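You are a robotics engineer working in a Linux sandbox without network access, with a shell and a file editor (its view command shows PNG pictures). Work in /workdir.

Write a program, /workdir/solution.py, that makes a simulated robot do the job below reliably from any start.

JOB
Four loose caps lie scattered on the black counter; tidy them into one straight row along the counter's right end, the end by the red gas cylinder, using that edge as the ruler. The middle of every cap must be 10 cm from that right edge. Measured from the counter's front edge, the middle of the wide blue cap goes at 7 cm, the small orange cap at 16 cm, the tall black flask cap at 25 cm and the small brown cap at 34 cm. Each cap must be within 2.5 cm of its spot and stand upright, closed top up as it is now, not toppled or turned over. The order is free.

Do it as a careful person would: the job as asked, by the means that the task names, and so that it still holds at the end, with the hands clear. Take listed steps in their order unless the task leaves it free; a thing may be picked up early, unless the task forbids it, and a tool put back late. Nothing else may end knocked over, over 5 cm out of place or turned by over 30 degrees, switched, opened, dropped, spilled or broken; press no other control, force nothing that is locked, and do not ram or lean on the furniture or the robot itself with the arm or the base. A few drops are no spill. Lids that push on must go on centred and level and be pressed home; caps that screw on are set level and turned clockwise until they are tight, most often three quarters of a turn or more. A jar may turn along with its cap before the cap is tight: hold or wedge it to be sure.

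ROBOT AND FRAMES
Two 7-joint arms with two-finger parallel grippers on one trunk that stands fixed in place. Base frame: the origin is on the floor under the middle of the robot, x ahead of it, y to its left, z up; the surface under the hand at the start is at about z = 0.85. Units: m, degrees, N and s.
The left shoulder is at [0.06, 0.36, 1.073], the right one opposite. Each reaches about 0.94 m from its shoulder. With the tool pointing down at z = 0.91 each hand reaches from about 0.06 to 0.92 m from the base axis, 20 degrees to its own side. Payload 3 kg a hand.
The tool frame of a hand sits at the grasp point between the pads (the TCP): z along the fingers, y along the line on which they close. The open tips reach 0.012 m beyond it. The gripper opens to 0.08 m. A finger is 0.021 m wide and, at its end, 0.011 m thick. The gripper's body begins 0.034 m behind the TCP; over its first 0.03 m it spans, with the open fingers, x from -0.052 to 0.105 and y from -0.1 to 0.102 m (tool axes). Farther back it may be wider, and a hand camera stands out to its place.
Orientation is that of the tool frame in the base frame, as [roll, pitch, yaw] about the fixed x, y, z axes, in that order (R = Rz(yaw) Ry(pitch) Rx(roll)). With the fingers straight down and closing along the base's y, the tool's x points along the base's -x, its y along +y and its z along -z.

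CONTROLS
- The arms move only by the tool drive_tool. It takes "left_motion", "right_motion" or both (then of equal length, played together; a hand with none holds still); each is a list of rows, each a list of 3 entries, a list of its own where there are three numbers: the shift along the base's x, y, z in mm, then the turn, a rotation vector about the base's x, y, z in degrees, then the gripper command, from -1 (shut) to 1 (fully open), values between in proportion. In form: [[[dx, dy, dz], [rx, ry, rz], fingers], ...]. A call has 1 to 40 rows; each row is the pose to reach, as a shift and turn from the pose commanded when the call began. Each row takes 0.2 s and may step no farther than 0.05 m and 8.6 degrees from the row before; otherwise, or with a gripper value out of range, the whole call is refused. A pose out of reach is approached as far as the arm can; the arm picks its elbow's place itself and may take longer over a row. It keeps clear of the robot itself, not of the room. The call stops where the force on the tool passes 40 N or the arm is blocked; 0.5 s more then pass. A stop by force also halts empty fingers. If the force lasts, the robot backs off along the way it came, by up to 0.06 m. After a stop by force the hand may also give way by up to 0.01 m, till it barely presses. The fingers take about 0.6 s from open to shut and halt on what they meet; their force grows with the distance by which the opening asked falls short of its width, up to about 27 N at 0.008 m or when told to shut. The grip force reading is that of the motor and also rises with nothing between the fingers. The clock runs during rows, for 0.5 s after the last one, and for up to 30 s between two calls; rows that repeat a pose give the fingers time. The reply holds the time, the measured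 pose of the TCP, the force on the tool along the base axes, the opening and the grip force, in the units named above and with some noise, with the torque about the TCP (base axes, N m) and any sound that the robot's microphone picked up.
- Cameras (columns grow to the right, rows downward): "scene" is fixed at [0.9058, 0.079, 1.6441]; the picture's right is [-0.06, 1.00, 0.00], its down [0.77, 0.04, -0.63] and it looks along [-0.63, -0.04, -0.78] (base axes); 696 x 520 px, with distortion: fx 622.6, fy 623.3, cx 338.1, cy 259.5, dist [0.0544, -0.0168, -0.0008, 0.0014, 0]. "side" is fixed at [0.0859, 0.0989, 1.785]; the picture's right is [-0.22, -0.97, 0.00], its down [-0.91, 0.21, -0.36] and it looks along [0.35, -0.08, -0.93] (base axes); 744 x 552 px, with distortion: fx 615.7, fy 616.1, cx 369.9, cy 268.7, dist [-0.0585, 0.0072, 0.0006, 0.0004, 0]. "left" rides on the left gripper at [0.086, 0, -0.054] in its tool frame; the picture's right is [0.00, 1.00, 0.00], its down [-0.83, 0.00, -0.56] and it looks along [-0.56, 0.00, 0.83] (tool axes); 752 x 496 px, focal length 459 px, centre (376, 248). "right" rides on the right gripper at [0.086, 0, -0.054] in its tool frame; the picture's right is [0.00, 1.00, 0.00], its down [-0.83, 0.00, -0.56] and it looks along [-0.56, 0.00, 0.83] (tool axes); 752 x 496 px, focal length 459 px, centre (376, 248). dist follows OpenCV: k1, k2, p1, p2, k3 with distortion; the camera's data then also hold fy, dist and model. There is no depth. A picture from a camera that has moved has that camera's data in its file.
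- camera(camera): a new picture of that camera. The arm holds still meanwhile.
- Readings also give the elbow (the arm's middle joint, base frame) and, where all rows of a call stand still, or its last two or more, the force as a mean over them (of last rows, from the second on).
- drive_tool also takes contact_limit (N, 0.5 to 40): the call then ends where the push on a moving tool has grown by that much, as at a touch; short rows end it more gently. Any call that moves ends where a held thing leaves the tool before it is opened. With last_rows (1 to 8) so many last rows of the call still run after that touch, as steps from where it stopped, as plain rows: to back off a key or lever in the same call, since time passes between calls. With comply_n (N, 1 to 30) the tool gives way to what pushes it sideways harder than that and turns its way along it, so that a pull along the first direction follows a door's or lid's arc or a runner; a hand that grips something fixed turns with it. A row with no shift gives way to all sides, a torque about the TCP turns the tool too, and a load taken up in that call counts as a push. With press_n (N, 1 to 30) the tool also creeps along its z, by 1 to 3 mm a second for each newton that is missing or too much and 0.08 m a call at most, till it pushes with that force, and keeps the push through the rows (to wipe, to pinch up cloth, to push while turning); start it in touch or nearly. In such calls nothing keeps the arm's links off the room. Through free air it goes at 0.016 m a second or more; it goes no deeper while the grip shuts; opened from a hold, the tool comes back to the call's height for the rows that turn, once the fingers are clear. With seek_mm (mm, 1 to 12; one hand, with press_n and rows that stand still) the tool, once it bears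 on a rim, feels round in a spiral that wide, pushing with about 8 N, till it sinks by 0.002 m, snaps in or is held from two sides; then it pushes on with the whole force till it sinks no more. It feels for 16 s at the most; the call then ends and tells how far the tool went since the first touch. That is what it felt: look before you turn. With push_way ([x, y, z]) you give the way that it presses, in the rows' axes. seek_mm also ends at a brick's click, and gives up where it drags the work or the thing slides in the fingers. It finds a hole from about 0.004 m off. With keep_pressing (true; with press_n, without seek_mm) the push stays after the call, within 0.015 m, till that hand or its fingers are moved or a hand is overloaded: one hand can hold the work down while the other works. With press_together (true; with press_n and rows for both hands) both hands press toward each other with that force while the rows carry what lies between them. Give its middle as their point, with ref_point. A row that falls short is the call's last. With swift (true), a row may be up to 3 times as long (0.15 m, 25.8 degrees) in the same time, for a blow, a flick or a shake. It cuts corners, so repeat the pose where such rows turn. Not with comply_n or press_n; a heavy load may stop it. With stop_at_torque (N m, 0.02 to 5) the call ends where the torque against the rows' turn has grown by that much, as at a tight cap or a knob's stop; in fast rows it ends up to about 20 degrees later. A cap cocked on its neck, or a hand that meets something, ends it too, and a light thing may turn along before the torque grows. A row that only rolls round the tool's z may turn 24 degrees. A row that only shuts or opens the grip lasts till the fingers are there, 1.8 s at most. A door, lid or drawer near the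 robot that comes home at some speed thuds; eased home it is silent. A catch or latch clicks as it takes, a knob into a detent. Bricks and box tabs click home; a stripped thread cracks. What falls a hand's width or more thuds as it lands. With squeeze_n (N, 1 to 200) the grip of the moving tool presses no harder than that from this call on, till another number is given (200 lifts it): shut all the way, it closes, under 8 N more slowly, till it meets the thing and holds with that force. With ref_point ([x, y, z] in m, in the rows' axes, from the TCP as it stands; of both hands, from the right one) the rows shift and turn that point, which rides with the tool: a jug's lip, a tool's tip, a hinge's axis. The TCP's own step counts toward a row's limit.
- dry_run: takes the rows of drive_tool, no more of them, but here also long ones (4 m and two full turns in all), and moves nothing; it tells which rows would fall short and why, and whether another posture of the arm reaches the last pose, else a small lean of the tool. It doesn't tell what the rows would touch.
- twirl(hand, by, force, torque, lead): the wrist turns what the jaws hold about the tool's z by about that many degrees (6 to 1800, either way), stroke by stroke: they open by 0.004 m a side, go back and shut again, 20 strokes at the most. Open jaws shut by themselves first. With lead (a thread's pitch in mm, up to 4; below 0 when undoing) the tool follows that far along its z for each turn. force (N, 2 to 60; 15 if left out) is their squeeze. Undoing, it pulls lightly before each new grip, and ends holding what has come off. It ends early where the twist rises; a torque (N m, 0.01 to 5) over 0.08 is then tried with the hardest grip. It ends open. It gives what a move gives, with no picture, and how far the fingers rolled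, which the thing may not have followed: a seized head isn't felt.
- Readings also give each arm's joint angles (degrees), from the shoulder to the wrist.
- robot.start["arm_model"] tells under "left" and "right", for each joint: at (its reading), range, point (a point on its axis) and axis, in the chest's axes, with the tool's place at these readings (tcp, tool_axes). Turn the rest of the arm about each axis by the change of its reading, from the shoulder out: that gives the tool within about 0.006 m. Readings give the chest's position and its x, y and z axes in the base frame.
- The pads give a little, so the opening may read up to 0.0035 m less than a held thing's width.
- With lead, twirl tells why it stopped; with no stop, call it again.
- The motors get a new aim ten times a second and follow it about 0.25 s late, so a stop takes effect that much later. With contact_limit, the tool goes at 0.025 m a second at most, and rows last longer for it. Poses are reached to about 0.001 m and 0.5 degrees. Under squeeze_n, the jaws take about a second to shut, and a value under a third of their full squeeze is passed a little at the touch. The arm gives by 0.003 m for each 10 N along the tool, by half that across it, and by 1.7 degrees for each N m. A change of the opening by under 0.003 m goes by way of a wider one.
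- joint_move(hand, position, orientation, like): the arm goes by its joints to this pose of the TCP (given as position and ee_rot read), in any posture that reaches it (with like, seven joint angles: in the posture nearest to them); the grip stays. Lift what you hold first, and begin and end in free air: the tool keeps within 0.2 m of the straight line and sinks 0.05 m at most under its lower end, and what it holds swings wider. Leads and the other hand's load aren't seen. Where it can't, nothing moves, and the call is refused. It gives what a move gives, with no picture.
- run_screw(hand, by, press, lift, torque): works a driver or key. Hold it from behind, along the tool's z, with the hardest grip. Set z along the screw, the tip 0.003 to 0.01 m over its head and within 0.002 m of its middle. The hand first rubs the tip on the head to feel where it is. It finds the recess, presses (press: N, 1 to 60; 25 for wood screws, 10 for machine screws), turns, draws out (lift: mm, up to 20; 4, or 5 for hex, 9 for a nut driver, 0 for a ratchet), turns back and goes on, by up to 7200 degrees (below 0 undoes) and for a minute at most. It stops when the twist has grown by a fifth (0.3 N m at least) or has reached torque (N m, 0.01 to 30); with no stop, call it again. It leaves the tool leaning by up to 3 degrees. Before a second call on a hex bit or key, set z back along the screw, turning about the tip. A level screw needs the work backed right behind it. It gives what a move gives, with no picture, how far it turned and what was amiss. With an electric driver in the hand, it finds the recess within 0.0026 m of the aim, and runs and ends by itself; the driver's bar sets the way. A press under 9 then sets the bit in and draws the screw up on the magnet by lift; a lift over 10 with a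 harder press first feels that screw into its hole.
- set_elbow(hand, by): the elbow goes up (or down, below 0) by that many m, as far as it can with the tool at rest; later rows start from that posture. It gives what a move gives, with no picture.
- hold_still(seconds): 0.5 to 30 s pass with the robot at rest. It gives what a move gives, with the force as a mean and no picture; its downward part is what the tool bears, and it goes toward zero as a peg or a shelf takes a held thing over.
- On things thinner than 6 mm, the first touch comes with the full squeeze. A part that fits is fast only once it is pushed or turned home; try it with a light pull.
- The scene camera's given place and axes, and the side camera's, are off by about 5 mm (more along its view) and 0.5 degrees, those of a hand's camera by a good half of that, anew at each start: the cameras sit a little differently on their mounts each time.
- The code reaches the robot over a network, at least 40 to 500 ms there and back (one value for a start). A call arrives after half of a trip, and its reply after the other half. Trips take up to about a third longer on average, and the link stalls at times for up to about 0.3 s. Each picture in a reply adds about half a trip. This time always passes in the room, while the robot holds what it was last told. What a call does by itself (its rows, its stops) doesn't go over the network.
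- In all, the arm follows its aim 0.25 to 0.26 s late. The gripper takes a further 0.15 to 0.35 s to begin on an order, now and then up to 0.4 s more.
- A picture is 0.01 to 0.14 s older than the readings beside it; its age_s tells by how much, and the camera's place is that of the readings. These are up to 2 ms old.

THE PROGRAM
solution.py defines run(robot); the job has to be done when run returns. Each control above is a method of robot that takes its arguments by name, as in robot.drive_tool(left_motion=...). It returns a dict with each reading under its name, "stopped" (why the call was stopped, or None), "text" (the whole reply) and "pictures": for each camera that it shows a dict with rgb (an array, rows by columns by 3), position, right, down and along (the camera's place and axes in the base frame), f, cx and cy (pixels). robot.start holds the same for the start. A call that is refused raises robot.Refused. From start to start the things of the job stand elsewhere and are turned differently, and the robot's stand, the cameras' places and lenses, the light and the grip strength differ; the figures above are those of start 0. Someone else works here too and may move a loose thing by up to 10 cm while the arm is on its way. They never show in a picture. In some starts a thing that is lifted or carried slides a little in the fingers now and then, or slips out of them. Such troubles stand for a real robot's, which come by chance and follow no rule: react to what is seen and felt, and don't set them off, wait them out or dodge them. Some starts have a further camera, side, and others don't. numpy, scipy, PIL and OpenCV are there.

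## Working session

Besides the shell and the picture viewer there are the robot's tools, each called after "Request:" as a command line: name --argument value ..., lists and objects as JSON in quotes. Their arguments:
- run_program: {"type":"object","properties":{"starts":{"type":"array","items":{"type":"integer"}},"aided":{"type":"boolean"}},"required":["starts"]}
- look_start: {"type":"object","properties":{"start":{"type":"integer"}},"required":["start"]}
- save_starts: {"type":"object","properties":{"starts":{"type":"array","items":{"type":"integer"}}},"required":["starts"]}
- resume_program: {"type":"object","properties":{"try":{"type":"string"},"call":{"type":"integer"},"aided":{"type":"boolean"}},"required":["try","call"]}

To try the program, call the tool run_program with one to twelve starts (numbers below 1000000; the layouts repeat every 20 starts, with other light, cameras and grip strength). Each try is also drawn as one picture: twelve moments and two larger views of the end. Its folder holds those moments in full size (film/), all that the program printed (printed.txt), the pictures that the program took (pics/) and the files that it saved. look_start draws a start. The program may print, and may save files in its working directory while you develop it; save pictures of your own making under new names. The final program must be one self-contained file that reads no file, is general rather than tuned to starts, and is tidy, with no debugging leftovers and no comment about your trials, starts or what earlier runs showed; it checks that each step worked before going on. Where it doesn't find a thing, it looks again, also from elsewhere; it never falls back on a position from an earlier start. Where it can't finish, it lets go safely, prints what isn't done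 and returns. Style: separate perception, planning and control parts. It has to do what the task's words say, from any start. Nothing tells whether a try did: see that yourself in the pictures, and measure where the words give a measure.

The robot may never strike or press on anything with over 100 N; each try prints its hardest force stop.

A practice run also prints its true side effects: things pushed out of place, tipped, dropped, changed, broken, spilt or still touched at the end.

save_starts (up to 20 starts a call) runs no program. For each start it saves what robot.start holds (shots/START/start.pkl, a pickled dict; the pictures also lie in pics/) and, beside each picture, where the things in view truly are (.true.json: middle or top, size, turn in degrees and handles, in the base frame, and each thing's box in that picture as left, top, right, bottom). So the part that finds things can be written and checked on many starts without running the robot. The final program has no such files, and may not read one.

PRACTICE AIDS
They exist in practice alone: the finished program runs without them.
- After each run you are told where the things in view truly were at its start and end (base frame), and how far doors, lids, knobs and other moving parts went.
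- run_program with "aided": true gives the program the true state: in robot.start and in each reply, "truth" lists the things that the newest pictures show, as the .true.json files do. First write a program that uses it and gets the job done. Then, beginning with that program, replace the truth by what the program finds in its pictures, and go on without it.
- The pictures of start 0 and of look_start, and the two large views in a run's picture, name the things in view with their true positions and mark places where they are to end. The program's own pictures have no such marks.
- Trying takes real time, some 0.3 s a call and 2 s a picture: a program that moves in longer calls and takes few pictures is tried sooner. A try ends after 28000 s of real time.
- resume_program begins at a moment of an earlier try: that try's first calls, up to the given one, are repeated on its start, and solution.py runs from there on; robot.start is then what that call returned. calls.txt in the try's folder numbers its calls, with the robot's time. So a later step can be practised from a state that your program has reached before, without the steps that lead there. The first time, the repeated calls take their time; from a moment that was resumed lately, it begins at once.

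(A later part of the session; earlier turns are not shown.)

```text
right [ 0.46   -0.1005  0.98  ] -> [0.4598, -0.1011, 0.9798] [-180.0, 10.0, 180.0] None 111.6 [26.5, -8.0, 7.4, 145.1, -7.9, 34.7, 40.1] [0.7, 0.2, 0.1] 0.0798
[{'name': 'lid', 'centre': [0.64, -0.1, 0.859], 'size': [0.039, 0.039, 0.018], 'yaw': -90.0, 'tilt': 0, 'foot_top_z': [0.85, 0.868]}, {'name': 'flask cup', 'centre': [0.55, -0.099, 0.883], 'size': [0.074, 0.072, 0.066], 'yaw': -90.0, 'tilt': 0, 'foot_top_z': [0.85, 0.916]}, {'name': 'lid', 'centre': [0.46, -0.1, 0.859], 'size': [0.039, 0.039, 0.018], 'yaw': -90.0, 'tilt': 0, 'foot_top_z': [0.85, 0.868]}, {'name': 'lid', 'centre': [0.37, -0.102, 0.863], 'size': [0.066, 0.065, 0.026], 'yaw': -89.0, 'tilt': 0, 'foot_top_z': [0.85, 0.876]}]
right [ 0.46 -0.07  1.15] -> [0.4597, -0.0685, 1.1513] [179.8, -17.9, 180.0] None 114.1 [27.3, -2.3, 4.7, 107.4, 9.7, 90.1, 30.7] [-0.8, -0.1, -0.1] 0.0798

start 3: the program ran to its end; ended at 104 s after 66 calls; force stops 0; side effects: none; picture: runs/005_start3/film.png
truly, at the start (base frame, m): lid middle [0.5, -0.01, 0.859], turned -90.0 degrees; right counter end top [0.5, -0.07, 0.85], turned -90.0 degrees; flask cup middle [0.37, 0.13, 0.883], turned -90.0 degrees; lid middle [0.38, 0.24, 0.859], turned -90.0 degrees; lid middle [0.39, 0.01, 0.863], turned -90.0 degrees; right pan support middle [0.665, 0.229, 0.953], turned -92.0 degrees; right burner knob middle [0.487, 0.247, 0.906], turned to 0.0 degrees (shut 0.0, open 165.0); gas stove middle [0.659, 0.356, 0.906], turned -92.0 degrees; left pan support middle [0.673, 0.499, 0.953], turned -92.0 degrees; gas hose middle [0.779, -0.239, 0.743]
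truly, at the end (base frame, m): lid middle [0.645, -0.102, 0.859], turned -90.0 degrees; right counter end top [0.5, -0.07, 0.85], turned -90.0 degrees; flask cup middle [0.55, -0.1, 0.883], turned -90.0 degrees; lid middle [0.457, -0.097, 0.859], turned -90.0 degrees; lid middle [0.369, -0.103, 0.863], turned -90.0 degrees; right burner knob middle [0.487, 0.247, 0.906], turned to 0.0 degrees (shut 0.0, open 165.0); right pan support middle [0.665, 0.229, 0.953], turned -92.0 degrees; marble mortar middle [0.453, 0.75, 0.877], turned -90.0 degrees; marble pestle middle [0.485, 0.689, 0.865], turned -134.0 degrees
truly, parts that move: right burner knob turns from 0 (shut) to 165 (open) degrees: 0 at the start, 0 to 0 on the way, 0 at the end; right pantry cupboard door turns from 0 (shut) to 108 (open) degrees: 0 at the start, 0 to 0 on the way, 0 at the end
.018], 'yaw': -90.0, 'tilt': 0, 'foot_top_z': [0.85, 0.868]}, {'name': 'lid', 'centre': [0.369, -0.103, 0.863], 'size': [0.066, 0.065, 0.026], 'yaw': -90.0, 'tilt': 0, 'foot_top_z': [0.85, 0.876]}]
grip 0.0382 42.6 88.5 None
right [0.38  0.24  0.896] -> [0.3794, 0.2389, 0.8957] [180.0, 9.7, 179.9] None 90.1 [48.9, 33.6, 16.4, 99.9, -24.9, 45.8, 79.6] [-0.6, -0.4, 0.1] 0.0382
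chest axes: [[1.0, 0.0, 0.0], [0.0, 1.0, 0.0], [0.0, 0.0, 1.0]]
right [0.39  0.02  0.896] -> [0.39, 0.0212, 0.8982] [180.0, 10.0, -179.9] None 93.3 [34.7, 7.5, 14.6, 140.3, -20.9, 27.4, 67.1] [0.8, -0.3, 0.6] 0.0382
right [ 0.46  -0.1    0.896] -> [0.4601, -0.1008, 0.8947] [180.0, 10.0, -179.9] None 95.7 [24.2, 3.8, 8.4, 147.1, -16.3, 21.5, 47.1] [0.9, 0.5, 0.4] 0.0382
[{'name': 'lid', 'centre': [0.645, -0.102, 0.859], 'size': [0.039, 0.039, 0.018], 'yaw': -90.0, 'tilt': 0, 'foot_top_z': [0.85, 0.868]}, {'name': 'flask cup', 'centre': [0.55, -0.1, 0.883], 'size': [0.074, 0.072, 0.066], 'yaw': -90.0, 'tilt': 0, 'foot_top_z': [0.85, 0.916]}, {'name': 'lid', 'centre': [0.459, -0.101, 0.888], 'size': [0.039, 0.039, 0.018], 'yaw': -90.0, 'tilt': 0, 'foot_top_z': [0.879, 0.897]}, {'name': 'lid', 'centre': [0.369, -0.103, 0.863], 'size': [0.066, 0.065, 0.026], 'yaw': -90.0, 'tilt': 0, 'foot_top_z': [0.85, 0.876]}]
right [ 0.46  -0.1    0.862] -> [0.4579, -0.0969, 0.8652] [180.0, 10.0, -179.8] stopped in row 5 (right hand): the force on the tool changed by as much as was asked; the commanded pose now lies on the row's line, as far along as the tool got 98.0 [25.1, 8.5, 7.0, 146.7, -21.5, 17.4, 51.9] [0.0, 0.5, 0.5] 0.0382
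grip 0.0799 0.1 99.7 None
right [ 0.458  -0.0969  0.98  ] -> [0.4577, -0.0967, 0.98] [180.0, 10.0, -179.8] None 101.9 [25.0, -8.0, 9.6, 144.9, -7.6, 34.9, 40.3] [0.1, 0.3, -0.3] 0.0799
[{'name': 'lid', 'centre': [0.645, -0.102, 0.859], 'size': [0.039, 0.039, 0.018], 'yaw': -90.0, 'tilt': 0, 'foot_top_z': [0.85, 0.868]}, {'name': 'flask cup', 'centre': [0.55, -0.1, 0.883], 'size': [0.074, 0.072, 0.066], 'yaw': -90.0, 'tilt': 0, 'foot_top_z': [0.85, 0.916]}, {'name': 'lid', 'centre': [0.457, -0.097, 0.859], 'size': [0.039, 0.039, 0.018], 'yaw': -90.0, 'tilt': 0, 'foot_top_z': [0.85, 0.868]}, {'name': 'lid', 'centre': [0.369, -0.103, 0.863], 'size': [0.066, 0.065, 0.026], 'yaw': -90.0, 'tilt': 0, 'foot_top_z': [0.85, 0.876]}]
right [ 0.46 -0.07  1.15] -> [0.4609, -0.0718, 1.1494] [-179.8, -18.0, -180.0] None 104.1 [25.4, -2.2, 6.3, 107.5, 9.4, 90.2, 30.4] [0.4, 0.7, 1.4] 0.0799

start 4: the program ran to its end; ended at 103 s after 63 calls; force stops 0; side effects: none; picture: runs/005_start4/film.png
truly, at the start (base frame, m): lid middle [0.55, -0.06, 0.859], turned -90.0 degrees; right counter end top [0.55, -0.12, 0.85], turned -90.0 degrees; flask cup middle [0.42, 0.08, 0.883], turned -90.0 degrees; lid middle [0.43, 0.19, 0.859], turned -90.0 degrees; lid middle [0.44, -0.04, 0.863], turned -90.0 degrees; right burner knob middle [0.537, 0.197, 0.906], turned to 0.0 degrees (shut 0.0, open 165.0); right pan support middle [0.715, 0.179, 0.953], turned -92.0 degrees; gas stove middle [0.709, 0.305, 0.906], turned -92.0 degrees; left pan support middle [0.723, 0.449, 0.953], turned -92.0 degrees
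truly, at the end (base frame, m): lid middle [0.69, -0.15, 0.859], turned -90.0 degrees; right counter end top [0.55, -0.12, 0.85], turned -90.0 degrees; flask cup middle [0.599, -0.15, 0.883], turned -90.0 degrees; lid middle [0.426, 0.139, 0.859], turned -86.0 degrees; lid middle [0.42, -0.15, 0.863], turned -90.0 degrees; right burner knob middle [0.537, 0.197, 0.906], turned to 0.0 degrees (shut 0.0, open 165.0); right pan support middle [0.715, 0.179, 0.953], turned -92.0 degrees
truly, parts that move: right burner knob turns from 0 (shut) to 165 (open) degrees: 0 at the start, 0 to 0 on the way, 0 at the end; gas regulator switch turns from 0 (shut) to 90 (open) degrees: 90 at the start, 90 to 90 on the way, 90 at the end
e': [0.43, 0.19, 0.859], 'size': [0.039, 0.039, 0.018], 'yaw': -90.0, 'tilt': 0, 'foot_top_z': [0.85, 0.868]}, {'name': 'lid', 'centre': [0.42, -0.15, 0.863], 'size': [0.066, 0.065, 0.026], 'yaw': -90.0, 'tilt': 0, 'foot_top_z': [0.85, 0.876]}]
grip 0.0383 27.0 91.9 None
right [0.43  0.19  0.896] -> [0.4296, 0.1905, 0.8951] [-180.0, 9.8, 179.7] None 93.6 [45.2, 30.5, 13.4, 104.9, -22.5, 42.1, 73.1] [0.2, 0.7, 0.5] 0.0383
chest axes: [[1.0, 0.0, 0.0], [0.0, 1.0, 0.0], [0.0, 0.0, 1.0]]
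right [ 0.44  -0.03   0.896] -> [0.4351, 0.0688, 0.8968] [179.8, 10.1, -179.8] stopped in row 8 (right hand): the held thing left the tool; the commanded pose is now the measured one 95.9 [37.1, 16.6, 12.4, 127.2, -21.3, 31.4, 66.2] [0.8, -1.0, 0.4] 0.0
LOST time_s: 95.9
left_position: [0.2818, 0.6201, 1.2519]
left_ee_rot: [180.0, 0.0, 179.9]
left_force: [0.1, -0.8, 1.1]
left_torque: [0.08, 0.01, 0.0]
left_grip_width: 0.0798
left_gripper_force: 0.0
left_joint angles: [-9.8, -43.9, -25.4, 126.7, -17.3, 94.1, -30.1]
left_elbow: [-0.1104, 0.365, 1.3498]
right_position: [0.4351, 0.0688, 0.8968]
right_ee_rot: [179.8, 10.1, -179.8]
right_force: [0.8, -1.0, 0.4]
right_torque: [0.02, 0.03, -0.01]
right_grip_width: 0.0
right_gripper_force: 20.3
right_joint angles: [37.1, 16.6, 12.4, 127.2, -21.3, 31.4, 66.2]
right_elbow: [0.1833, -0.2471, 1.3524]
right joints allow a turn about the tool's z of: [60.0, -300.0]
chest position: [-0.0, -0.0007, 1.073]
chest axes: [[1.0, -0.0001, 0.0], [0.0001, 1.0, 0.0007], [0.0, -0.0007, 1.0]]
stopped in row 8 (right hand): the held thing left the tool; the commanded pose is now the measured one
grip 0.0795 0.0 97.4 None
right [0.4348 0.0701 0.98  ] -> [0.4346, 0.07, 0.9806] [179.8, 10.0, 179.8] None 99.3 [35.7, 7.6, 14.9, 125.3, -14.4, 41.8, 60.8] [1.1, 0.1, 0.0] 0.0795
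[{'name': 'lid', 'centre': [0.69, -0.15, 0.859], 'size': [0.039, 0.039, 0.018], 'yaw': -90.0, 'tilt': 0, 'foot_top_z': [0.85, 0.868]}, {'name': 'flask cup', 'centre': [0.599, -0.15, 0.883], 'size': [0.074, 0.072, 0.066], 'yaw': -90.0, 'tilt': 0, 'foot_top_z': [0.85, 0.916]}, {'name': 'lid', 'centre': [0.426, 0.139, 0.859], 'size': [0.039, 0.039, 0.018], 'yaw': -86.0, 'tilt': 0, 'foot_top_z': [0.85, 0.868]}, {'name': 'lid', 'centre': [0.42, -0.15, 0.863], 'size': [0.066, 0.065, 0.026], 'yaw': -90.0, 'tilt': 0, 'foot_top_z': [0.85, 0.876]}]
right [ 0.51 -0.12  1.15] -> [0.5115, -0.1204, 1.15] [179.9, -18.0, -179.9] None 102.3 [20.8, 1.6, 4.1, 102.7, 7.5, 92.0, 24.1] [0.0, 0.1, -0.2] 0.0795

start 5: the program ran to its end; ended at 129 s after 66 calls; force stops 0; side effects: none; picture: runs/005_start5/film.png
truly, at the start (base frame, m): lid middle [0.55, -0.01, 0.859], turned -90.0 degrees; right counter end top [0.55, -0.07, 0.85], turned -90.0 degrees; flask cup middle [0.42, 0.13, 0.883], turned -90.0 degrees; lid middle [0.43, 0.24, 0.859], turned -90.0 degrees; lid middle [0.44, 0.01, 0.863], turned -90.0 degrees; right burner knob middle [0.537, 0.247, 0.906], turned to 0.0 degrees (shut 0.0, open 165.0); right pan support middle [0.715, 0.229, 0.953], turned -92.0 degrees; gas stove middle [0.709, 0.355, 0.906], turned -92.0 degrees; left burner knob middle [0.545, 0.516, 0.906], turned to 0.0 degrees (shut 0.0, open 165.0); left pan support middle [0.723, 0.499, 0.953], turned -92.0 degrees; gas hose middle [0.829, -0.239, 0.743]
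truly, at the end (base frame, m): lid middle [0.691, -0.099, 0.859], turned -90.0 degrees; right counter end top [0.55, -0.07, 0.85], turned -90.0 degrees; flask cup middle [0.601, -0.099, 0.883], turned -90.0 degrees; lid middle [0.511, -0.106, 0.859], turned -90.0 degrees; lid middle [0.42, -0.1, 0.863], turned -90.0 degrees; right burner knob middle [0.537, 0.247, 0.906], turned to 0.0 degrees (shut 0.0, open 165.0); right pan support middle [0.715, 0.229, 0.953], turned -92.0 degrees; left burner knob middle [0.545, 0.516, 0.906], turned to 0.0 degrees (shut 0.0, open 165.0)
truly, parts that move: right burner knob turns from 0 (shut) to 165 (open) degrees: 0 at the start, 0 to 0 on the way, 0 at the end; left burner knob turns from 0 (shut) to 165 (open) degrees: 0 at the start, 0 to 0 on the way, 0 at the end; right pantry cupboard door turns from 0 (shut) to 108 (open) degrees: 0 at the start, 0 to 0 on the way, 0 at the end; gas regulator switch turns from 0 (shut) to 90 (open) degrees: 90 at the start, 90 to 90 on the way, 90 at the end
018], 'yaw': -90.0, 'tilt': 0, 'foot_top_z': [0.85, 0.868]}, {'name': 'lid', 'centre': [0.42, -0.1, 0.863], 'size': [0.066, 0.065, 0.026], 'yaw': -90.0, 'tilt': 0, 'foot_top_z': [0.85, 0.876]}]
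grip 0.0381 35.8 108.9 None
right [0.43  0.24  0.896] -> [0.4317, 0.2397, 0.8955] [-179.9, 10.1, -179.8] None 110.9 [51.3, 36.8, 9.9, 93.5, -20.3, 46.6, 72.4] [0.0, -0.2, -0.6] 0.0381
chest axes: [[1.0, 0.0, 0.0], [0.0, 1.0, 0.0], [0.0, 0.0, 1.0]]
right [0.44  0.02  0.896] -> [0.4399, 0.0197, 0.8957] [179.9, 10.3, 179.8] None 114.5 [38.0, 11.9, 7.3, 134.5, -19.1, 27.6, 61.7] [-0.3, 0.7, -0.9] 0.0381
right [ 0.51  -0.1    0.896] -> [0.5104, -0.0989, 0.8952] [179.9, 9.8, 179.9] None 117.3 [26.5, 9.4, 3.5, 139.0, -13.5, 23.7, 42.0] [0.2, 1.2, 0.1] 0.038
[{'name': 'lid', 'centre': [0.691, -0.099, 0.859], 'size': [0.039, 0.039, 0.018], 'yaw': -90.0, 'tilt': 0, 'foot_top_z': [0.85, 0.868]}, {'name': 'flask cup', 'centre': [0.601, -0.099, 0.883], 'size': [0.074, 0.072, 0.066], 'yaw': -90.0, 'tilt': 0, 'foot_top_z': [0.85, 0.916]}, {'name': 'lid', 'centre': [0.512, -0.099, 0.89], 'size': [0.039, 0.039, 0.018], 'yaw': -90.0, 'tilt': 0, 'foot_top_z': [0.881, 0.899]}, {'name': 'lid', 'centre': [0.42, -0.1, 0.863], 'size': [0.066, 0.065, 0.026], 'yaw': -90.0, 'tilt': 0, 'foot_top_z': [0.85, 0.876]}]
right [ 0.51  -0.1    0.862] -> [0.5103, -0.1005, 0.8644] [179.9, 9.8, 179.9] stopped in row 6 (right hand): the force on the tool changed by as much as was asked; the commanded pose now lies on the row's line, as far along as the tool got 120.5 [27.0, 13.6, 2.3, 139.0, -16.0, 19.5, 44.0] [0.8, -0.2, 0.2] 0.0381
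grip 0.0797 0.1 122.6 None
right [ 0.5103 -0.1003  0.98  ] -> [0.5098, -0.1001, 0.9799] [179.9, 9.8, 179.9] None 124.9 [25.8, -1.2, 5.0, 137.1, -8.3, 35.8, 37.3] [0.4, 0.1, -0.2] 0.0797
[{'name': 'lid', 'centre': [0.691, -0.099, 0.859], 'size': [0.039, 0.039, 0.018], 'yaw': -90.0, 'tilt': 0, 'foot_top_z': [0.85, 0.868]}, {'name': 'flask cup', 'centre': [0.601, -0.099, 0.883], 'size': [0.074, 0.072, 0.066], 'yaw': -90.0, 'tilt': 0, 'foot_top_z': [0.85, 0.916]}, {'name': 'lid', 'centre': [0.511, -0.106, 0.859], 'size': [0.039, 0.039, 0.018], 'yaw': -90.0, 'tilt': 0, 'foot_top_z': [0.85, 0.868]}, {'name': 'lid', 'centre': [0.42, -0.1, 0.863], 'size': [0.066, 0.065, 0.026], 'yaw': -90.0, 'tilt': 0, 'foot_top_z': [0.85, 0.876]}]
right [ 0.51 -0.07  1.15] -> [0.5079, -0.0706, 1.1494] [179.9, -17.8, -179.8] None 127.9 [25.0, 5.0, 4.7, 98.7, 8.3, 91.8, 28.6] [-0.9, 0.4, 0.1] 0.0797

start 6: the program ran to its end; ended at 124 s after 66 calls; force stops 0; side effects: none; picture: runs/005_start6/film.png
truly, at the start (base frame, m): lid middle [0.5, -0.01, 0.859], turned -90.0 degrees; right counter end top [0.5, -0.07, 0.85], turned -90.0 degrees; flask cup middle [0.37, 0.13, 0.883], turned -90.0 degrees; lid middle [0.38, 0.24, 0.859], turned -90.0 degrees; lid middle [0.39, 0.01, 0.863], turned -90.0 degrees; right pan support middle [0.665, 0.229, 0.953], turned -92.0 degrees; gas stove middle [0.659, 0.356, 0.906], turned -92.0 degrees; left pan support middle [0.673, 0.499, 0.953], turned -92.0 degrees; right burner knob middle [0.487, 0.247, 0.906], turned to 0.0 degrees (shut 0.0, open 165.0); gas hose middle [0.779, -0.238, 0.743]
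truly, at the end (base frame, m): lid middle [0.64, -0.101, 0.859], turned -89.0 degrees; right counter end top [0.5, -0.07, 0.85], turned -90.0 degrees; flask cup middle [0.55, -0.1, 0.883], turned -90.0 degrees; lid middle [0.459, -0.099, 0.859], turned -90.0 degrees; lid middle [0.37, -0.1, 0.863], turned -90.0 degrees; right burner knob middle [0.487, 0.247, 0.906], turned to 0.0 degrees (shut 0.0, open 165.0); right pan support middle [0.665, 0.229, 0.953], turned -92.0 degrees
truly, parts that move: right burner knob turns from 0 (shut) to 165 (open) degrees: 0 at the start, 0 to 0 on the way, 0 at the end; right pantry cupboard door turns from 0 (shut) to 108 (open) degrees: 0 at the start, 0 to 0 on the way, 0 at the end; gas regulator switch turns from 0 (shut) to 90 (open) degrees: 90 at the start, 90 to 90 on the way, 90 at the end
.018], 'yaw': -90.0, 'tilt': 0, 'foot_top_z': [0.85, 0.868]}, {'name': 'lid', 'centre': [0.37, -0.1, 0.863], 'size': [0.066, 0.065, 0.026], 'yaw': -90.0, 'tilt': 0, 'foot_top_z': [0.85, 0.876]}]
grip 0.0384 30.2 105.0 None
right [0.38  0.24  0.896] -> [0.3806, 0.2402, 0.8948] [179.9, 9.5, -179.8] None 106.9 [47.9, 34.1, 17.5, 99.4, -25.5, 46.0, 79.6] [0.3, -0.4, -0.4] 0.0384
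chest axes: [[1.0, 0.0, 0.0], [0.0, 1.0, 0.0], [0.0, 0.0, 1.0]]
right [0.39  0.02  0.896] -> [0.3897, 0.0196, 0.8966] [180.0, 10.0, 179.8] None 110.6 [33.4, 7.6, 15.7, 140.6, -21.4, 27.1, 67.7] [0.7, -0.5, -0.8] 0.0384
right [ 0.46  -0.1    0.896] -> [0.4602, -0.0993, 0.8967] [-179.8, 10.3, 180.0] None 113.3 [23.3, 3.5, 9.5, 146.9, -17.2, 21.9, 48.2] [0.4, -0.2, -0.7] 0.0384
[{'name': 'lid', 'centre': [0.64, -0.101, 0.859], 'size': [0.039, 0.039, 0.018], 'yaw': -89.0, 'tilt': 0, 'foot_top_z': [0.85, 0.868]}, {'name': 'flask cup', 'centre': [0.55, -0.1, 0.883], 'size': [0.074, 0.072, 0.066], 'yaw': -90.0, 'tilt': 0, 'foot_top_z': [0.85, 0.916]}, {'name': 'lid', 'centre': [0.46, -0.099, 0.89], 'size': [0.039, 0.039, 0.018], 'yaw': -90.0, 'tilt': 0, 'foot_top_z': [0.881, 0.899]}, {'name': 'lid', 'centre': [0.37, -0.1, 0.863], 'size': [0.066, 0.065, 0.026], 'yaw': -90.0, 'tilt': 0, 'foot_top_z': [0.85, 0.876]}]
right [ 0.46  -0.1    0.862] -> [0.4594, -0.0995, 0.866] [179.9, 10.0, -180.0] stopped in row 5 (right hand): the force on the tool changed by as much as was asked; the commanded pose now lies on the row's line, as far along as the tool got 116.4 [23.6, 8.4, 8.1, 146.8, -21.4, 17.4, 51.6] [-0.8, 0.0, 0.6] 0.0384
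grip 0.0798 0.0 118.3 None
right [ 0.4594 -0.0995  0.98  ] -> [0.4593, -0.0999, 0.9804] [179.9, 10.0, -180.0] None 120.6 [23.5, -8.1, 10.7, 145.0, -7.0, 34.8, 39.7] [0.5, 0.9, 0.4] 0.0798
[{'name': 'lid', 'centre': [0.64, -0.101, 0.859], 'size': [0.039, 0.039, 0.018], 'yaw': -89.0, 'tilt': 0, 'foot_top_z': [0.85, 0.868]}, {'name': 'flask cup', 'centre': [0.55, -0.1, 0.883], 'size': [0.074, 0.072, 0.066], 'yaw': -90.0, 'tilt': 0, 'foot_top_z': [0.85, 0.916]}, {'name': 'lid', 'centre': [0.459, -0.099, 0.859], 'size': [0.039, 0.039, 0.018], 'yaw': -90.0, 'tilt': 0, 'foot_top_z': [0.85, 0.868]}, {'name': 'lid', 'centre': [0.37, -0.1, 0.863], 'size': [0.066, 0.065, 0.026], 'yaw': -90.0, 'tilt': 0, 'foot_top_z': [0.85, 0.876]}]
right [ 0.46 -0.07  1.15] -> [0.4606, -0.0705, 1.1499] [-179.7, -18.1, 179.9] None 123.5 [24.2, -2.0, 7.7, 107.3, 9.5, 90.4, 30.6] [0.2, 0.0, -0.1] 0.0798

start 7: the program ran to its end; ended at 115 s after 66 calls; force stops 1, the hardest at 40 N; side effects: none; picture: runs/005_start7/film.png
truly, at the start (base frame, m): lid middle [0.5, 0.04, 0.859], turned -90.0 degrees; right counter end top [0.5, -0.02, 0.85], turned -90.0 degrees; flask cup middle [0.37, 0.18, 0.883], turned -90.0 degrees; lid middle [0.38, 0.29, 0.859], turned -90.0 degrees; lid middle [0.39, 0.06, 0.863], turned -90.0 degrees; right pan support middle [0.665, 0.279, 0.953], turned -92.0 degrees; right burner knob middle [0.487, 0.297, 0.906], turned to 0.0 degrees (shut 0.0, open 165.0); gas stove middle [0.659, 0.406, 0.906], turned -92.0 degrees; left pan support middle [0.673, 0.549, 0.953], turned -92.0 degrees; left burner knob middle [0.495, 0.566, 0.906], turned to 0.0 degrees (shut 0.0, open 165.0)
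truly, at the end (base frame, m): lid middle [0.641, -0.051, 0.859], turned -90.0 degrees; right counter end top [0.5, -0.02, 0.85], turned -90.0 degrees; flask cup middle [0.549, -0.051, 0.883], turned -90.0 degrees; lid middle [0.46, -0.052, 0.859], turned -90.0 degrees; lid middle [0.371, -0.049, 0.863], turned -90.0 degrees; right burner knob middle [0.487, 0.297, 0.906], turned to 0.0 degrees (shut 0.0, open 165.0); left burner knob middle [0.495, 0.566, 0.906], turned to 0.0 degrees (shut 0.0, open 165.0); right pan support middle [0.665, 0.279, 0.953], turned -92.0 degrees
truly, parts that move: right burner knob turns from 0 (shut) to 165 (open) degrees: 0 at the start, 0 to 0 on the way, 0 at the end; left burner knob turns from 0 (shut) to 165 (open) degrees: 0 at the start, 0 to 0 on the way, 0 at the end
0.0, 'tilt': 0, 'foot_top_z': [0.85, 0.868]}, {'name': 'lid', 'centre': [0.371, -0.049, 0.863], 'size': [0.066, 0.065, 0.026], 'yaw': -90.0, 'tilt': 0, 'foot_top_z': [0.85, 0.876]}]
grip 0.0386 36.4 97.7 None
right [0.38  0.29  0.896] -> [0.3816, 0.2892, 0.8957] [-180.0, 9.9, 179.9] None 99.5 [56.2, 40.7, 11.3, 86.7, -21.3, 50.7, 77.9] [-0.5, 0.8, 0.4] 0.0386
chest axes: [[1.0, 0.0, 0.0], [0.0, 1.0, 0.0], [0.0, 0.0, 1.0]]
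right [0.39  0.07  0.896] -> [0.3899, 0.0681, 0.8982] [-180.0, 9.9, 179.9] None 102.8 [43.2, 12.4, 9.7, 132.9, -20.0, 30.4, 69.7] [-0.4, 0.2, 0.0] 0.0386
right [ 0.46  -0.05   0.896] -> [0.4595, -0.0473, 0.8962] [179.9, 10.4, -179.9] None 105.4 [32.9, 7.6, 5.1, 141.1, -17.4, 24.0, 53.3] [0.1, -0.4, -0.3] 0.0386
[{'name': 'lid', 'centre': [0.641, -0.051, 0.859], 'size': [0.039, 0.039, 0.018], 'yaw': -90.0, 'tilt': 0, 'foot_top_z': [0.85, 0.868]}, {'name': 'flask cup', 'centre': [0.549, -0.051, 0.883], 'size': [0.074, 0.072, 0.066], 'yaw': -90.0, 'tilt': 0, 'foot_top_z': [0.85, 0.916]}, {'name': 'lid', 'centre': [0.459, -0.047, 0.891], 'size': [0.039, 0.039, 0.018], 'yaw': -90.0, 'tilt': 1, 'foot_top_z': [0.882, 0.9]}, {'name': 'lid', 'centre': [0.371, -0.049, 0.863], 'size': [0.066, 0.065, 0.026], 'yaw': -90.0, 'tilt': 0, 'foot_top_z': [0.85, 0.876]}]
right [ 0.46  -0.05   0.862] -> [0.4605, -0.0517, 0.8642] [-179.8, 10.0, -179.9] stopped in row 5 (right hand): the force on the tool passed its limit at 40 N (the readings are from after the stop); the commanded pose is now the measured one 108.2 [33.1, 12.1, 3.8, 141.0, -20.4, 20.1, 55.4] [0.2, -0.4, 1.0] 0.0386
grip 0.0798 0.0 110.1 None
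right [ 0.4606 -0.0517  0.98  ] -> [0.4598, -0.0515, 0.9815] [-179.8, 10.0, -179.9] None 112.3 [32.0, -3.3, 6.8, 139.2, -10.0, 36.8, 46.4] [-0.1, 0.5, 0.3] 0.0798
[{'name': 'lid', 'centre': [0.641, -0.051, 0.859], 'size': [0.039, 0.039, 0.018], 'yaw': -90.0, 'tilt': 0, 'foot_top_z': [0.85, 0.868]}, {'name': 'flask cup', 'centre': [0.549, -0.051, 0.883], 'size': [0.074, 0.072, 0.066], 'yaw': -90.0, 'tilt': 0, 'foot_top_z': [0.85, 0.916]}, {'name': 'lid', 'centre': [0.46, -0.052, 0.859], 'size': [0.039, 0.039, 0.018], 'yaw': -90.0, 'tilt': 0, 'foot_top_z': [0.85, 0.868]}, {'name': 'lid', 'centre': [0.371, -0.049, 0.863], 'size': [0.066, 0.065, 0.026], 'yaw': -90.0, 'tilt': 0, 'foot_top_z': [0.85, 0.876]}]
right [ 0.46 -0.02  1.15] -> [0.4607, -0.0192, 1.1494] [179.7, -17.8, 179.8] None 114.9 [31.1, 2.7, 5.2, 101.9, 10.5, 89.7, 35.2] [-0.2, -0.1, 0.0] 0.0798

start 8: the program ran to its end; ended at 101 s after 66 calls; force stops 0; side effects: none; picture: runs/005_start8/film.png
truly, at the start (base frame, m): lid middle [0.5, 0.04, 0.859], turned -90.0 degrees; right counter end top [0.5, -0.02, 0.85], turned -90.0 degrees; flask cup middle [0.37, 0.18, 0.883], turned -90.0 degrees; lid middle [0.38, 0.29, 0.859], turned -90.0 degrees; lid middle [0.39, 0.06, 0.863], turned -90.0 degrees; right burner knob middle [0.487, 0.297, 0.906], turned to 0.0 degrees (shut 0.0, open 165.0); right pan support middle [0.665, 0.279, 0.953], turned -92.0 degrees; gas stove middle [0.659, 0.406, 0.906], turned -92.0 degrees; left burner knob middle [0.495, 0.566, 0.906], turned to 0.0 degrees (shut 0.0, open 165.0); left pan support middle [0.673, 0.549, 0.953], turned -92.0 degrees; gas hose middle [0.779, -0.189, 0.743]
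truly, at the end (base frame, m): lid middle [0.64, -0.051, 0.859], turned -90.0 degrees; right counter end top [0.5, -0.02, 0.85], turned -90.0 degrees; flask cup middle [0.548, -0.05, 0.883], turned -90.0 degrees; lid middle [0.46, -0.049, 0.859], turned -90.0 degrees; lid middle [0.37, -0.048, 0.863], turned -90.0 degrees; right burner knob middle [0.487, 0.297, 0.906], turned to 0.0 degrees (shut 0.0, open 165.0); left burner knob middle [0.495, 0.566, 0.906], turned to 0.0 degrees (shut 0.0, open 165.0); right pan support middle [0.665, 0.279, 0.953], turned -92.0 degrees
truly, parts that move: right burner knob turns from 0 (shut) to 165 (open) degrees: 0 at the start, 0 to 0 on the way, 0 at the end; left burner knob turns from 0 (shut) to 165 (open) degrees: 0 at the start, 0 to 0 on the way, 0 at the end; right pantry cupboard door turns from 0 (shut) to 108 (open) degrees: 0 at the start, 0 to 0 on the way, 0 at the end; gas regulator switch turns from 0 (shut) to 90 (open) degrees: 90 at the start, 90 to 90 on the way, 90 at the end
'yaw': -90.0, 'tilt': 0, 'foot_top_z': [0.85, 0.868]}, {'name': 'lid', 'centre': [0.37, -0.048, 0.863], 'size': [0.066, 0.065, 0.026], 'yaw': -90.0, 'tilt': 0, 'foot_top_z': [0.85, 0.876]}]
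grip 0.0382 38.6 85.1 None
right [0.38  0.29  0.896] -> [0.3795, 0.2889, 0.8966] [-179.9, 9.8, -179.9] None 86.7 [56.9, 40.5, 10.6, 86.9, -20.5, 50.8, 77.4] [0.7, -0.2, -0.6] 0.0382
chest axes: [[1.0, 0.0, 0.0], [0.0, 1.0, 0.0], [0.0, 0.0, 1.0]]
right [0.39  0.07  0.896] -> [0.3896, 0.0697, 0.8962] [-180.0, 10.2, 180.0] None 89.9 [44.5, 12.7, 8.6, 132.7, -20.4, 30.0, 70.1] [0.3, 0.2, -0.5] 0.0382
right [ 0.46  -0.05   0.896] -> [0.4604, -0.0494, 0.895] [-179.9, 9.8, -179.9] None 92.2 [33.5, 7.8, 4.3, 140.9, -16.2, 24.5, 52.0] [0.3, 0.0, -0.5] 0.0382
[{'name': 'lid', 'centre': [0.64, -0.051, 0.859], 'size': [0.039, 0.039, 0.018], 'yaw': -90.0, 'tilt': 0, 'foot_top_z': [0.85, 0.868]}, {'name': 'flask cup', 'centre': [0.548, -0.05, 0.883], 'size': [0.074, 0.072, 0.066], 'yaw': -90.0, 'tilt': 0, 'foot_top_z': [0.85, 0.916]}, {'name': 'lid', 'centre': [0.46, -0.05, 0.888], 'size': [0.039, 0.039, 0.018], 'yaw': -90.0, 'tilt': 1, 'foot_top_z': [0.879, 0.897]}, {'name': 'lid', 'centre': [0.37, -0.048, 0.863], 'size': [0.066, 0.065, 0.026], 'yaw': -90.0, 'tilt': 0, 'foot_top_z': [0.85, 0.876]}]
right [ 0.46  -0.05   0.862] -> [0.4601, -0.0489, 0.8659] [-179.9, 10.2, -180.0] stopped in row 5 (right hand): the force on the tool changed by as much as was asked; the commanded pose now lies on the row's line, as far along as the tool got 94.5 [34.3, 12.0, 2.9, 140.9, -20.1, 20.1, 55.5] [0.0, 0.0, 0.8] 0.0382
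grip 0.0798 0.1 96.4 None
right [ 0.4602 -0.049   0.98  ] -> [0.4595, -0.049, 0.9796] [-179.9, 10.2, -180.0] None 98.4 [33.2, -3.0, 5.8, 139.1, -10.4, 36.4, 47.0] [-0.2, -0.2, -0.2] 0.0798
[{'name': 'lid', 'centre': [0.64, -0.051, 0.859], 'size': [0.039, 0.039, 0.018], 'yaw': -90.0, 'tilt': 0, 'foot_top_z': [0.85, 0.868]}, {'name': 'flask cup', 'centre': [0.548, -0.05, 0.883], 'size': [0.074, 0.072, 0.066], 'yaw': -90.0, 'tilt': 0, 'foot_top_z': [0.85, 0.916]}, {'name': 'lid', 'centre': [0.46, -0.049, 0.859], 'size': [0.039, 0.039, 0.018], 'yaw': -90.0, 'tilt': 0, 'foot_top_z': [0.85, 0.868]}, {'name': 'lid', 'centre': [0.37, -0.048, 0.863], 'size': [0.066, 0.065, 0.026], 'yaw': -90.0, 'tilt': 0, 'foot_top_z': [0.85, 0.876]}]
right [ 0.46 -0.02  1.15] -> [0.4582, -0.0214, 1.1503] [179.8, -18.1, -180.0] None 100.5 [32.1, 2.3, 4.1, 102.2, 10.6, 90.1, 34.9] [-0.5, 0.2, -1.0] 0.0798

start 9: the program ran to its end; ended at 110 s after 64 calls; force stops 0; side effects: none; picture: runs/005_start9/film.png
truly, at the start (base frame, m): lid middle [0.5, -0.06, 0.859], turned -90.0 degrees; right counter end top [0.5, -0.12, 0.85], turned -90.0 degrees; flask cup middle [0.37, 0.08, 0.883], turned -90.0 degrees; lid middle [0.38, 0.19, 0.859], turned -90.0 degrees; lid middle [0.39, -0.04, 0.863], turned -90.0 degrees; right burner knob middle [0.487, 0.197, 0.906], turned to 0.0 degrees (shut 0.0, open 165.0); right pan support middle [0.665, 0.179, 0.953], turned -92.0 degrees; gas stove middle [0.659, 0.306, 0.906], turned -92.0 degrees; left pan support middle [0.673, 0.449, 0.953], turned -92.0 degrees; gas hose middle [0.779, -0.289, 0.743]
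truly, at the end (base frame, m): lid middle [0.641, -0.149, 0.859], turned -90.0 degrees; right counter end top [0.5, -0.12, 0.85], turned -90.0 degrees; flask cup middle [0.55, -0.15, 0.883], turned -90.0 degrees; lid middle [0.493, -0.151, 0.859], turned -104.0 degrees; lid middle [0.37, -0.151, 0.863], turned -90.0 degrees; right burner knob middle [0.487, 0.197, 0.906], turned to 0.0 degrees (shut 0.0, open 165.0); right pan support middle [0.665, 0.179, 0.953], turned -92.0 degrees
truly, parts that move: right burner knob turns from 0 (shut) to 165 (open) degrees: 0 at the start, 0 to 0 on the way, 0 at the end; left burner knob turns from 0 (shut) to 165 (open) degrees: 0 at the start, 0 to 0 on the way, 0 at the end; right pantry cupboard door turns from 0 (shut) to 108 (open) degrees: 0 at the start, 0 to 0 on the way, 0 at the end
}]
grip 0.0384 29.1 94.5 None
right [0.38  0.19  0.896] -> [0.3808, 0.1903, 0.8962] [180.0, 10.0, 179.6] None 96.2 [41.7, 27.6, 20.7, 110.6, -27.8, 41.6, 80.8] [0.1, -0.6, -0.5] 0.0384
chest axes: [[1.0, 0.0, 0.0], [0.0, 1.0, 0.0], [0.0, 0.0, 1.0]]
right [ 0.39  -0.03   0.896] -> [0.3897, -0.0304, 0.8962] [180.0, 10.3, 179.9] None 99.8 [26.8, 2.4, 18.1, 148.0, -20.4, 23.7, 63.2] [-0.8, 0.4, 0.1] 0.0384
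right [ 0.46  -0.15   0.896] -> [0.4596, -0.1501, 0.8959] [-179.8, 9.8, -179.9] stopped in row 9 (right hand): the held thing left the tool; the commanded pose is now the measured one 103.0 [17.6, 0.0, 9.8, 152.1, -13.8, 19.8, 40.0] [-1.2, 1.1, 0.0] 0.0001
LOST time_s: 103.0
left_position: [0.28, 0.62, 1.2502]
left_ee_rot: [180.0, 0.0, -180.0]
left_force: [0.4, -0.7, 0.1]
left_mean force: [-0.2, 0.15, -0.19]
left_torque: [0.0, 0.02, 0.0]
left_grip_width: 0.0799
left_gripper_force: 0.0
left_joint angles: [-3.7, -46.5, -28.7, 126.8, -20.5, 95.6, -26.5]
left_elbow: [-0.1208, 0.3865, 1.3408]
right_position: [0.4596, -0.1501, 0.8959]
right_ee_rot: [-179.8, 9.8, -179.9]
right_force: [-1.2, 1.1, 0.0]
right_mean force: [-0.15, -0.12, 0.4]
right_torque: [0.0, 0.02, -0.02]
right_grip_width: 0.0001
right_gripper_force: 20.9
right_joint angles: [17.6, 0.0, 9.8, 152.1, -13.8, 19.8, 40.0]
right_elbow: [0.1339, -0.3206, 1.3907]
right joints allow a turn about the tool's z of: [70.0, -240.0]
chest position: [-0.0002, 0.0001, 1.0728]
chest axes: [[1.0, 0.0, 0.0], [0.0, 1.0, 0.0], [0.0, 0.0, 1.0]]
stopped in row 9 (right hand): the held thing left the tool; the commanded pose is now the measured one
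grip 0.0795 0.0 104.7 None
right [ 0.4596 -0.1501  0.98  ] -> [0.4599, -0.1494, 0.98] [-179.9, 10.0, -179.9] None 106.6 [19.4, -12.3, 9.5, 149.8, -5.1, 33.7, 32.7] [0.3, -0.9, 0.1] 0.0795
[{'name': 'lid', 'centre': [0.641, -0.149, 0.859], 'size': [0.039, 0.039, 0.018], 'yaw': -90.0, 'tilt': 0, 'foot_top_z': [0.85, 0.868]}, {'name': 'flask cup', 'centre': [0.55, -0.15, 0.883], 'size': [0.074, 0.072, 0.066], 'yaw': -90.0, 'tilt': 0, 'foot_top_z': [0.85, 0.916]}, {'name': 'lid', 'centre': [0.493, -0.151, 0.859], 'size': [0.039, 0.039, 0.018], 'yaw': -104.0, 'tilt': 0, 'foot_top_z': [0.85, 0.868]}, {'name': 'lid', 'centre': [0.37, -0.151, 0.863], 'size': [0.066, 0.065, 0.026], 'yaw': -90.0, 'tilt': 0, 'foot_top_z': [0.85, 0.876]}]
right [ 0.46 -0.12  1.15] -> [0.4592, -0.1212, 1.1496] [-180.0, -18.0, -180.0] None 109.1 [21.1, -6.9, 5.9, 112.7, 8.7, 90.3, 25.6] [0.0, -0.7, 0.6] 0.0795

start 10: the program ran to its end; ended at 127 s after 66 calls; force stops 0; side effects: none; picture: runs/005_start10/film.png
truly, at the start (base frame, m): lid middle [0.55, -0.06, 0.859], turned -90.0 degrees; right counter end top [0.55, -0.12, 0.85], turned -90.0 degrees; flask cup middle [0.42, 0.08, 0.883], turned -90.0 degrees; lid middle [0.43, 0.19, 0.859], turned -90.0 degrees; lid middle [0.44, -0.04, 0.863], turned -90.0 degrees; right burner knob middle [0.537, 0.197, 0.906], turned to 0.0 degrees (shut 0.0, open 165.0); right pan support middle [0.715, 0.179, 0.953], turned -92.0 degrees; gas stove middle [0.709, 0.306, 0.906], turned -92.0 degrees; left burner knob middle [0.545, 0.467, 0.906], turned to 0.0 degrees (shut 0.0, open 165.0); left pan support middle [0.723, 0.449, 0.953], turned -92.0 degrees
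truly, at the end (base frame, m): lid middle [0.69, -0.149, 0.859], turned -90.0 degrees; right counter end top [0.55, -0.12, 0.85], turned -90.0 degrees; flask cup middle [0.6, -0.15, 0.883], turned -90.0 degrees; lid middle [0.51, -0.15, 0.859], turned -90.0 degrees; lid middle [0.42, -0.15, 0.863], turned -90.0 degrees; right burner knob middle [0.537, 0.197, 0.906], turned to 0.0 degrees (shut 0.0, open 165.0); right pan support middle [0.715, 0.179, 0.953], turned -92.0 degrees; marble mortar middle [0.503, 0.7, 0.877], turned -90.0 degrees
truly, parts that move: right burner knob turns from 0 (shut) to 165 (open) degrees: 0 at the start, 0 to 0 on the way, 0 at the end; left burner knob turns from 0 (shut) to 165 (open) degrees: 0 at the start, 0 to 0 on the way, 0 at the end; gas regulator switch turns from 0 (shut) to 90 (open) degrees: 90 at the start, 90 to 90 on the way, 90 at the end
9, 0.018], 'yaw': -90.0, 'tilt': 0, 'foot_top_z': [0.85, 0.868]}, {'name': 'lid', 'centre': [0.42, -0.15, 0.863], 'size': [0.066, 0.065, 0.026], 'yaw': -90.0, 'tilt': 0, 'foot_top_z': [0.85, 0.876]}]
grip 0.0383 25.4 107.4 None
right [0.43  0.19  0.896] -> [0.4293, 0.1903, 0.8954] [-180.0, 9.9, -179.7] None 109.3 [43.2, 30.6, 15.6, 105.1, -24.3, 42.2, 73.8] [-0.7, 0.4, 0.2] 0.0383
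chest axes: [[1.0, 0.0, 0.0], [0.0, 1.0, 0.0], [0.0, 0.0, 1.0]]
right [ 0.44  -0.03   0.896] -> [0.4402, -0.0296, 0.8963] [179.9, 10.0, 179.9] None 113.1 [27.8, 7.4, 13.0, 141.3, -19.3, 25.1, 57.7] [-0.4, 0.7, 0.3] 0.0383
right [ 0.51  -0.15   0.896] -> [0.5112, -0.15, 0.8966] [-179.8, 10.2, -179.9] None 115.8 [17.1, 6.1, 7.5, 143.8, -14.2, 21.6, 37.2] [-0.6, -0.1, -0.2] 0.0383
[{'name': 'lid', 'centre': [0.69, -0.149, 0.859], 'size': [0.039, 0.039, 0.018], 'yaw': -90.0, 'tilt': 0, 'foot_top_z': [0.85, 0.868]}, {'name': 'flask cup', 'centre': [0.6, -0.15, 0.883], 'size': [0.074, 0.072, 0.066], 'yaw': -90.0, 'tilt': 0, 'foot_top_z': [0.85, 0.916]}, {'name': 'lid', 'centre': [0.511, -0.15, 0.89], 'size': [0.039, 0.039, 0.018], 'yaw': -90.0, 'tilt': 0, 'foot_top_z': [0.881, 0.899]}, {'name': 'lid', 'centre': [0.42, -0.15, 0.863], 'size': [0.066, 0.065, 0.026], 'yaw': -90.0, 'tilt': 0, 'foot_top_z': [0.85, 0.876]}]
right [ 0.51  -0.15   0.862] -> [0.51, -0.1503, 0.8659] [179.8, 9.9, 179.9] stopped in row 5 (right hand): the force on the tool changed by as much as was asked; the commanded pose now lies on the row's line, as far along as the tool got 118.9 [17.6, 10.6, 6.3, 143.8, -16.9, 17.2, 39.5] [0.0, -0.3, 1.2] 0.0383
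grip 0.0799 0.2 120.9 None
right [ 0.51   -0.1502  0.98  ] -> [0.51, -0.15, 0.9806] [179.8, 9.9, 179.9] None 123.2 [16.7, -5.0, 9.0, 141.8, -5.9, 34.3, 30.4] [-0.9, 0.4, 0.0] 0.0799
[{'name': 'lid', 'centre': [0.69, -0.149, 0.859], 'size': [0.039, 0.039, 0.018], 'yaw': -90.0, 'tilt': 0, 'foot_top_z': [0.85, 0.868]}, {'name': 'flask cup', 'centre': [0.6, -0.15, 0.883], 'size': [0.074, 0.072, 0.066], 'yaw': -90.0, 'tilt': 0, 'foot_top_z': [0.85, 0.916]}, {'name': 'lid', 'centre': [0.51, -0.15, 0.859], 'size': [0.039, 0.039, 0.018], 'yaw': -90.0, 'tilt': 0, 'foot_top_z': [0.85, 0.868]}, {'name': 'lid', 'centre': [0.42, -0.15, 0.863], 'size': [0.066, 0.065, 0.026], 'yaw': -90.0, 'tilt': 0, 'foot_top_z': [0.85, 0.876]}]
right [ 0.51 -0.12  1.15] -> [0.5101, -0.1198, 1.1489] [-179.9, -17.9, -180.0] None 126.2 [17.2, 1.4, 8.0, 103.1, 7.2, 91.8, 24.4] [0.3, 0.2, 0.3] 0.0799

start 11: the program ran to its end; ended at 108 s after 63 calls; force stops 1, the hardest at 40 N; side effects: none; picture: runs/005_start11/film.png
truly, at the start (base frame, m): lid middle [0.55, -0.06, 0.859], turned -90.0 degrees; right counter end top [0.55, -0.12, 0.85], turned -90.0 degrees; flask cup middle [0.42, 0.08, 0.883], turned -90.0 degrees; lid middle [0.43, 0.19, 0.859], turned -90.0 degrees; lid middle [0.44, -0.04, 0.863], turned -90.0 degrees; right pan support middle [0.715, 0.179, 0.953], turned -92.0 degrees; right burner knob middle [0.537, 0.197, 0.906], turned to 0.0 degrees (shut 0.0, open 165.0); gas stove middle [0.709, 0.305, 0.906], turned -92.0 degrees; left pan support middle [0.723, 0.449, 0.953], turned -92.0 degrees; left burner knob middle [0.545, 0.466, 0.906], turned to 0.0 degrees (shut 0.0, open 165.0)
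truly, at the end (base frame, m): lid middle [0.69, -0.151, 0.859], turned -90.0 degrees; right counter end top [0.55, -0.12, 0.85], turned -90.0 degrees; flask cup middle [0.602, -0.147, 0.883], turned -84.0 degrees; lid middle [0.442, 0.014, 0.859], turned -82.0 degrees; lid middle [0.417, -0.153, 0.863], turned -90.0 degrees; right burner knob middle [0.537, 0.197, 0.906], turned to 0.0 degrees (shut 0.0, open 165.0); right pan support middle [0.715, 0.179, 0.953], turned -92.0 degrees
truly, parts that move: right burner knob turns from 0 (shut) to 165 (open) degrees: 0 at the start, 0 to 0 on the way, 0 at the end; left burner knob turns from 0 (shut) to 165 (open) degrees: 0 at the start, 0 to 0 on the way, 0 at the end; right pantry cupboard door turns from 0 (shut) to 108 (open) degrees: 0 at the start, 0 to 0 on the way, 0 at the end
_z': [0.85, 0.868]}, {'name': 'lid', 'centre': [0.417, -0.153, 0.863], 'size': [0.066, 0.065, 0.026], 'yaw': -90.0, 'tilt': 0, 'foot_top_z': [0.85, 0.876]}]
grip 0.038 43.8 95.5 None
right [0.43  0.19  0.896] -> [0.4298, 0.1906, 0.8949] [179.6, 9.9, 179.9] None 97.2 [43.5, 30.6, 15.1, 105.2, -23.9, 41.7, 73.8] [-0.1, 0.0, 0.3] 0.038
stops so far: 1, the hardest at 40 N
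right [ 0.44  -0.03   0.896] -> [0.4415, -0.0292, 0.8949] [-179.9, 9.7, 180.0] stopped in row 14 (right hand): the held thing left the tool; the commanded pose is now the measured one 101.1 [28.2, 7.8, 12.5, 140.9, -19.1, 25.4, 57.3] [0.0, 0.0, -0.5] 0.0
LOST time_s: 101.1
left_position: [0.2807, 0.619, 1.2491]
left_ee_rot: [-180.0, 0.0, 180.0]
left_force: [0.1, 0.1, 0.7]
left_mean force: [0.17, -0.29, 0.06]
left_torque: [-0.01, 0.02, 0.0]
left_grip_width: 0.0799
left_gripper_force: 0.1
left_joint angles: [-7.5, -45.1, -26.7, 127.2, -18.6, 94.4, -28.5]
left_elbow: [-0.1178, 0.3723, 1.3484]
right_position: [0.4415, -0.0292, 0.8949]
right_ee_rot: [-179.9, 9.7, 180.0]
right_force: [0.0, 0.0, -0.5]
right_mean force: [-0.28, -0.26, 0.23]
right_torque: [-0.02, 0.0, -0.03]
right_grip_width: 0.0
right_gripper_force: 31.8
right_joint angles: [28.2, 7.8, 12.5, 140.9, -19.1, 25.4, 57.3]
right_elbow: [0.1611, -0.2852, 1.3755]
right joints allow a turn about the tool's z of: [60.0, -290.0]
chest position: [-0.0001, -0.0001, 1.0729]
chest axes: [[1.0, 0.0, 0.0], [0.0, 1.0, 0.0], [0.0, 0.0, 1.0]]
stops so far: 1, the hardest at 40 N
stopped in row 14 (right hand): the held thing left the tool; the commanded pose is now the measured one
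grip 0.0801 0.1 102.8 None
right [ 0.4416 -0.0291  0.98  ] -> [0.4425, -0.0297, 0.98] [180.0, 9.9, 180.0] None 104.9 [27.8, -3.1, 14.2, 139.0, -9.6, 37.1, 49.3] [0.6, 0.0, 0.2] 0.0801
[{'name': 'lid', 'centre': [0.69, -0.151, 0.859], 'size': [0.039, 0.039, 0.018], 'yaw': -90.0, 'tilt': 0, 'foot_top_z': [0.85, 0.868]}, {'name': 'flask cup', 'centre': [0.602, -0.147, 0.883], 'size': [0.074, 0.072, 0.066], 'yaw': -84.0, 'tilt': 0, 'foot_top_z': [0.85, 0.916]}, {'name': 'lid', 'centre': [0.442, 0.014, 0.859], 'size': [0.039, 0.039, 0.018], 'yaw': -82.0, 'tilt': 0, 'foot_top_z': [0.85, 0.868]}, {'name': 'lid', 'centre': [0.417, -0.153, 0.863], 'size': [0.066, 0.065, 0.026], 'yaw': -90.0, 'tilt': 0, 'foot_top_z': [0.85, 0.876]}]
right [ 0.51 -0.12  1.15] -> [0.5078, -0.1205, 1.1512] [179.8, -17.6, -179.9] None 107.7 [20.7, 0.8, 4.4, 103.6, 7.5, 91.6, 24.1] [0.0, 0.3, -0.6] 0.0801
```

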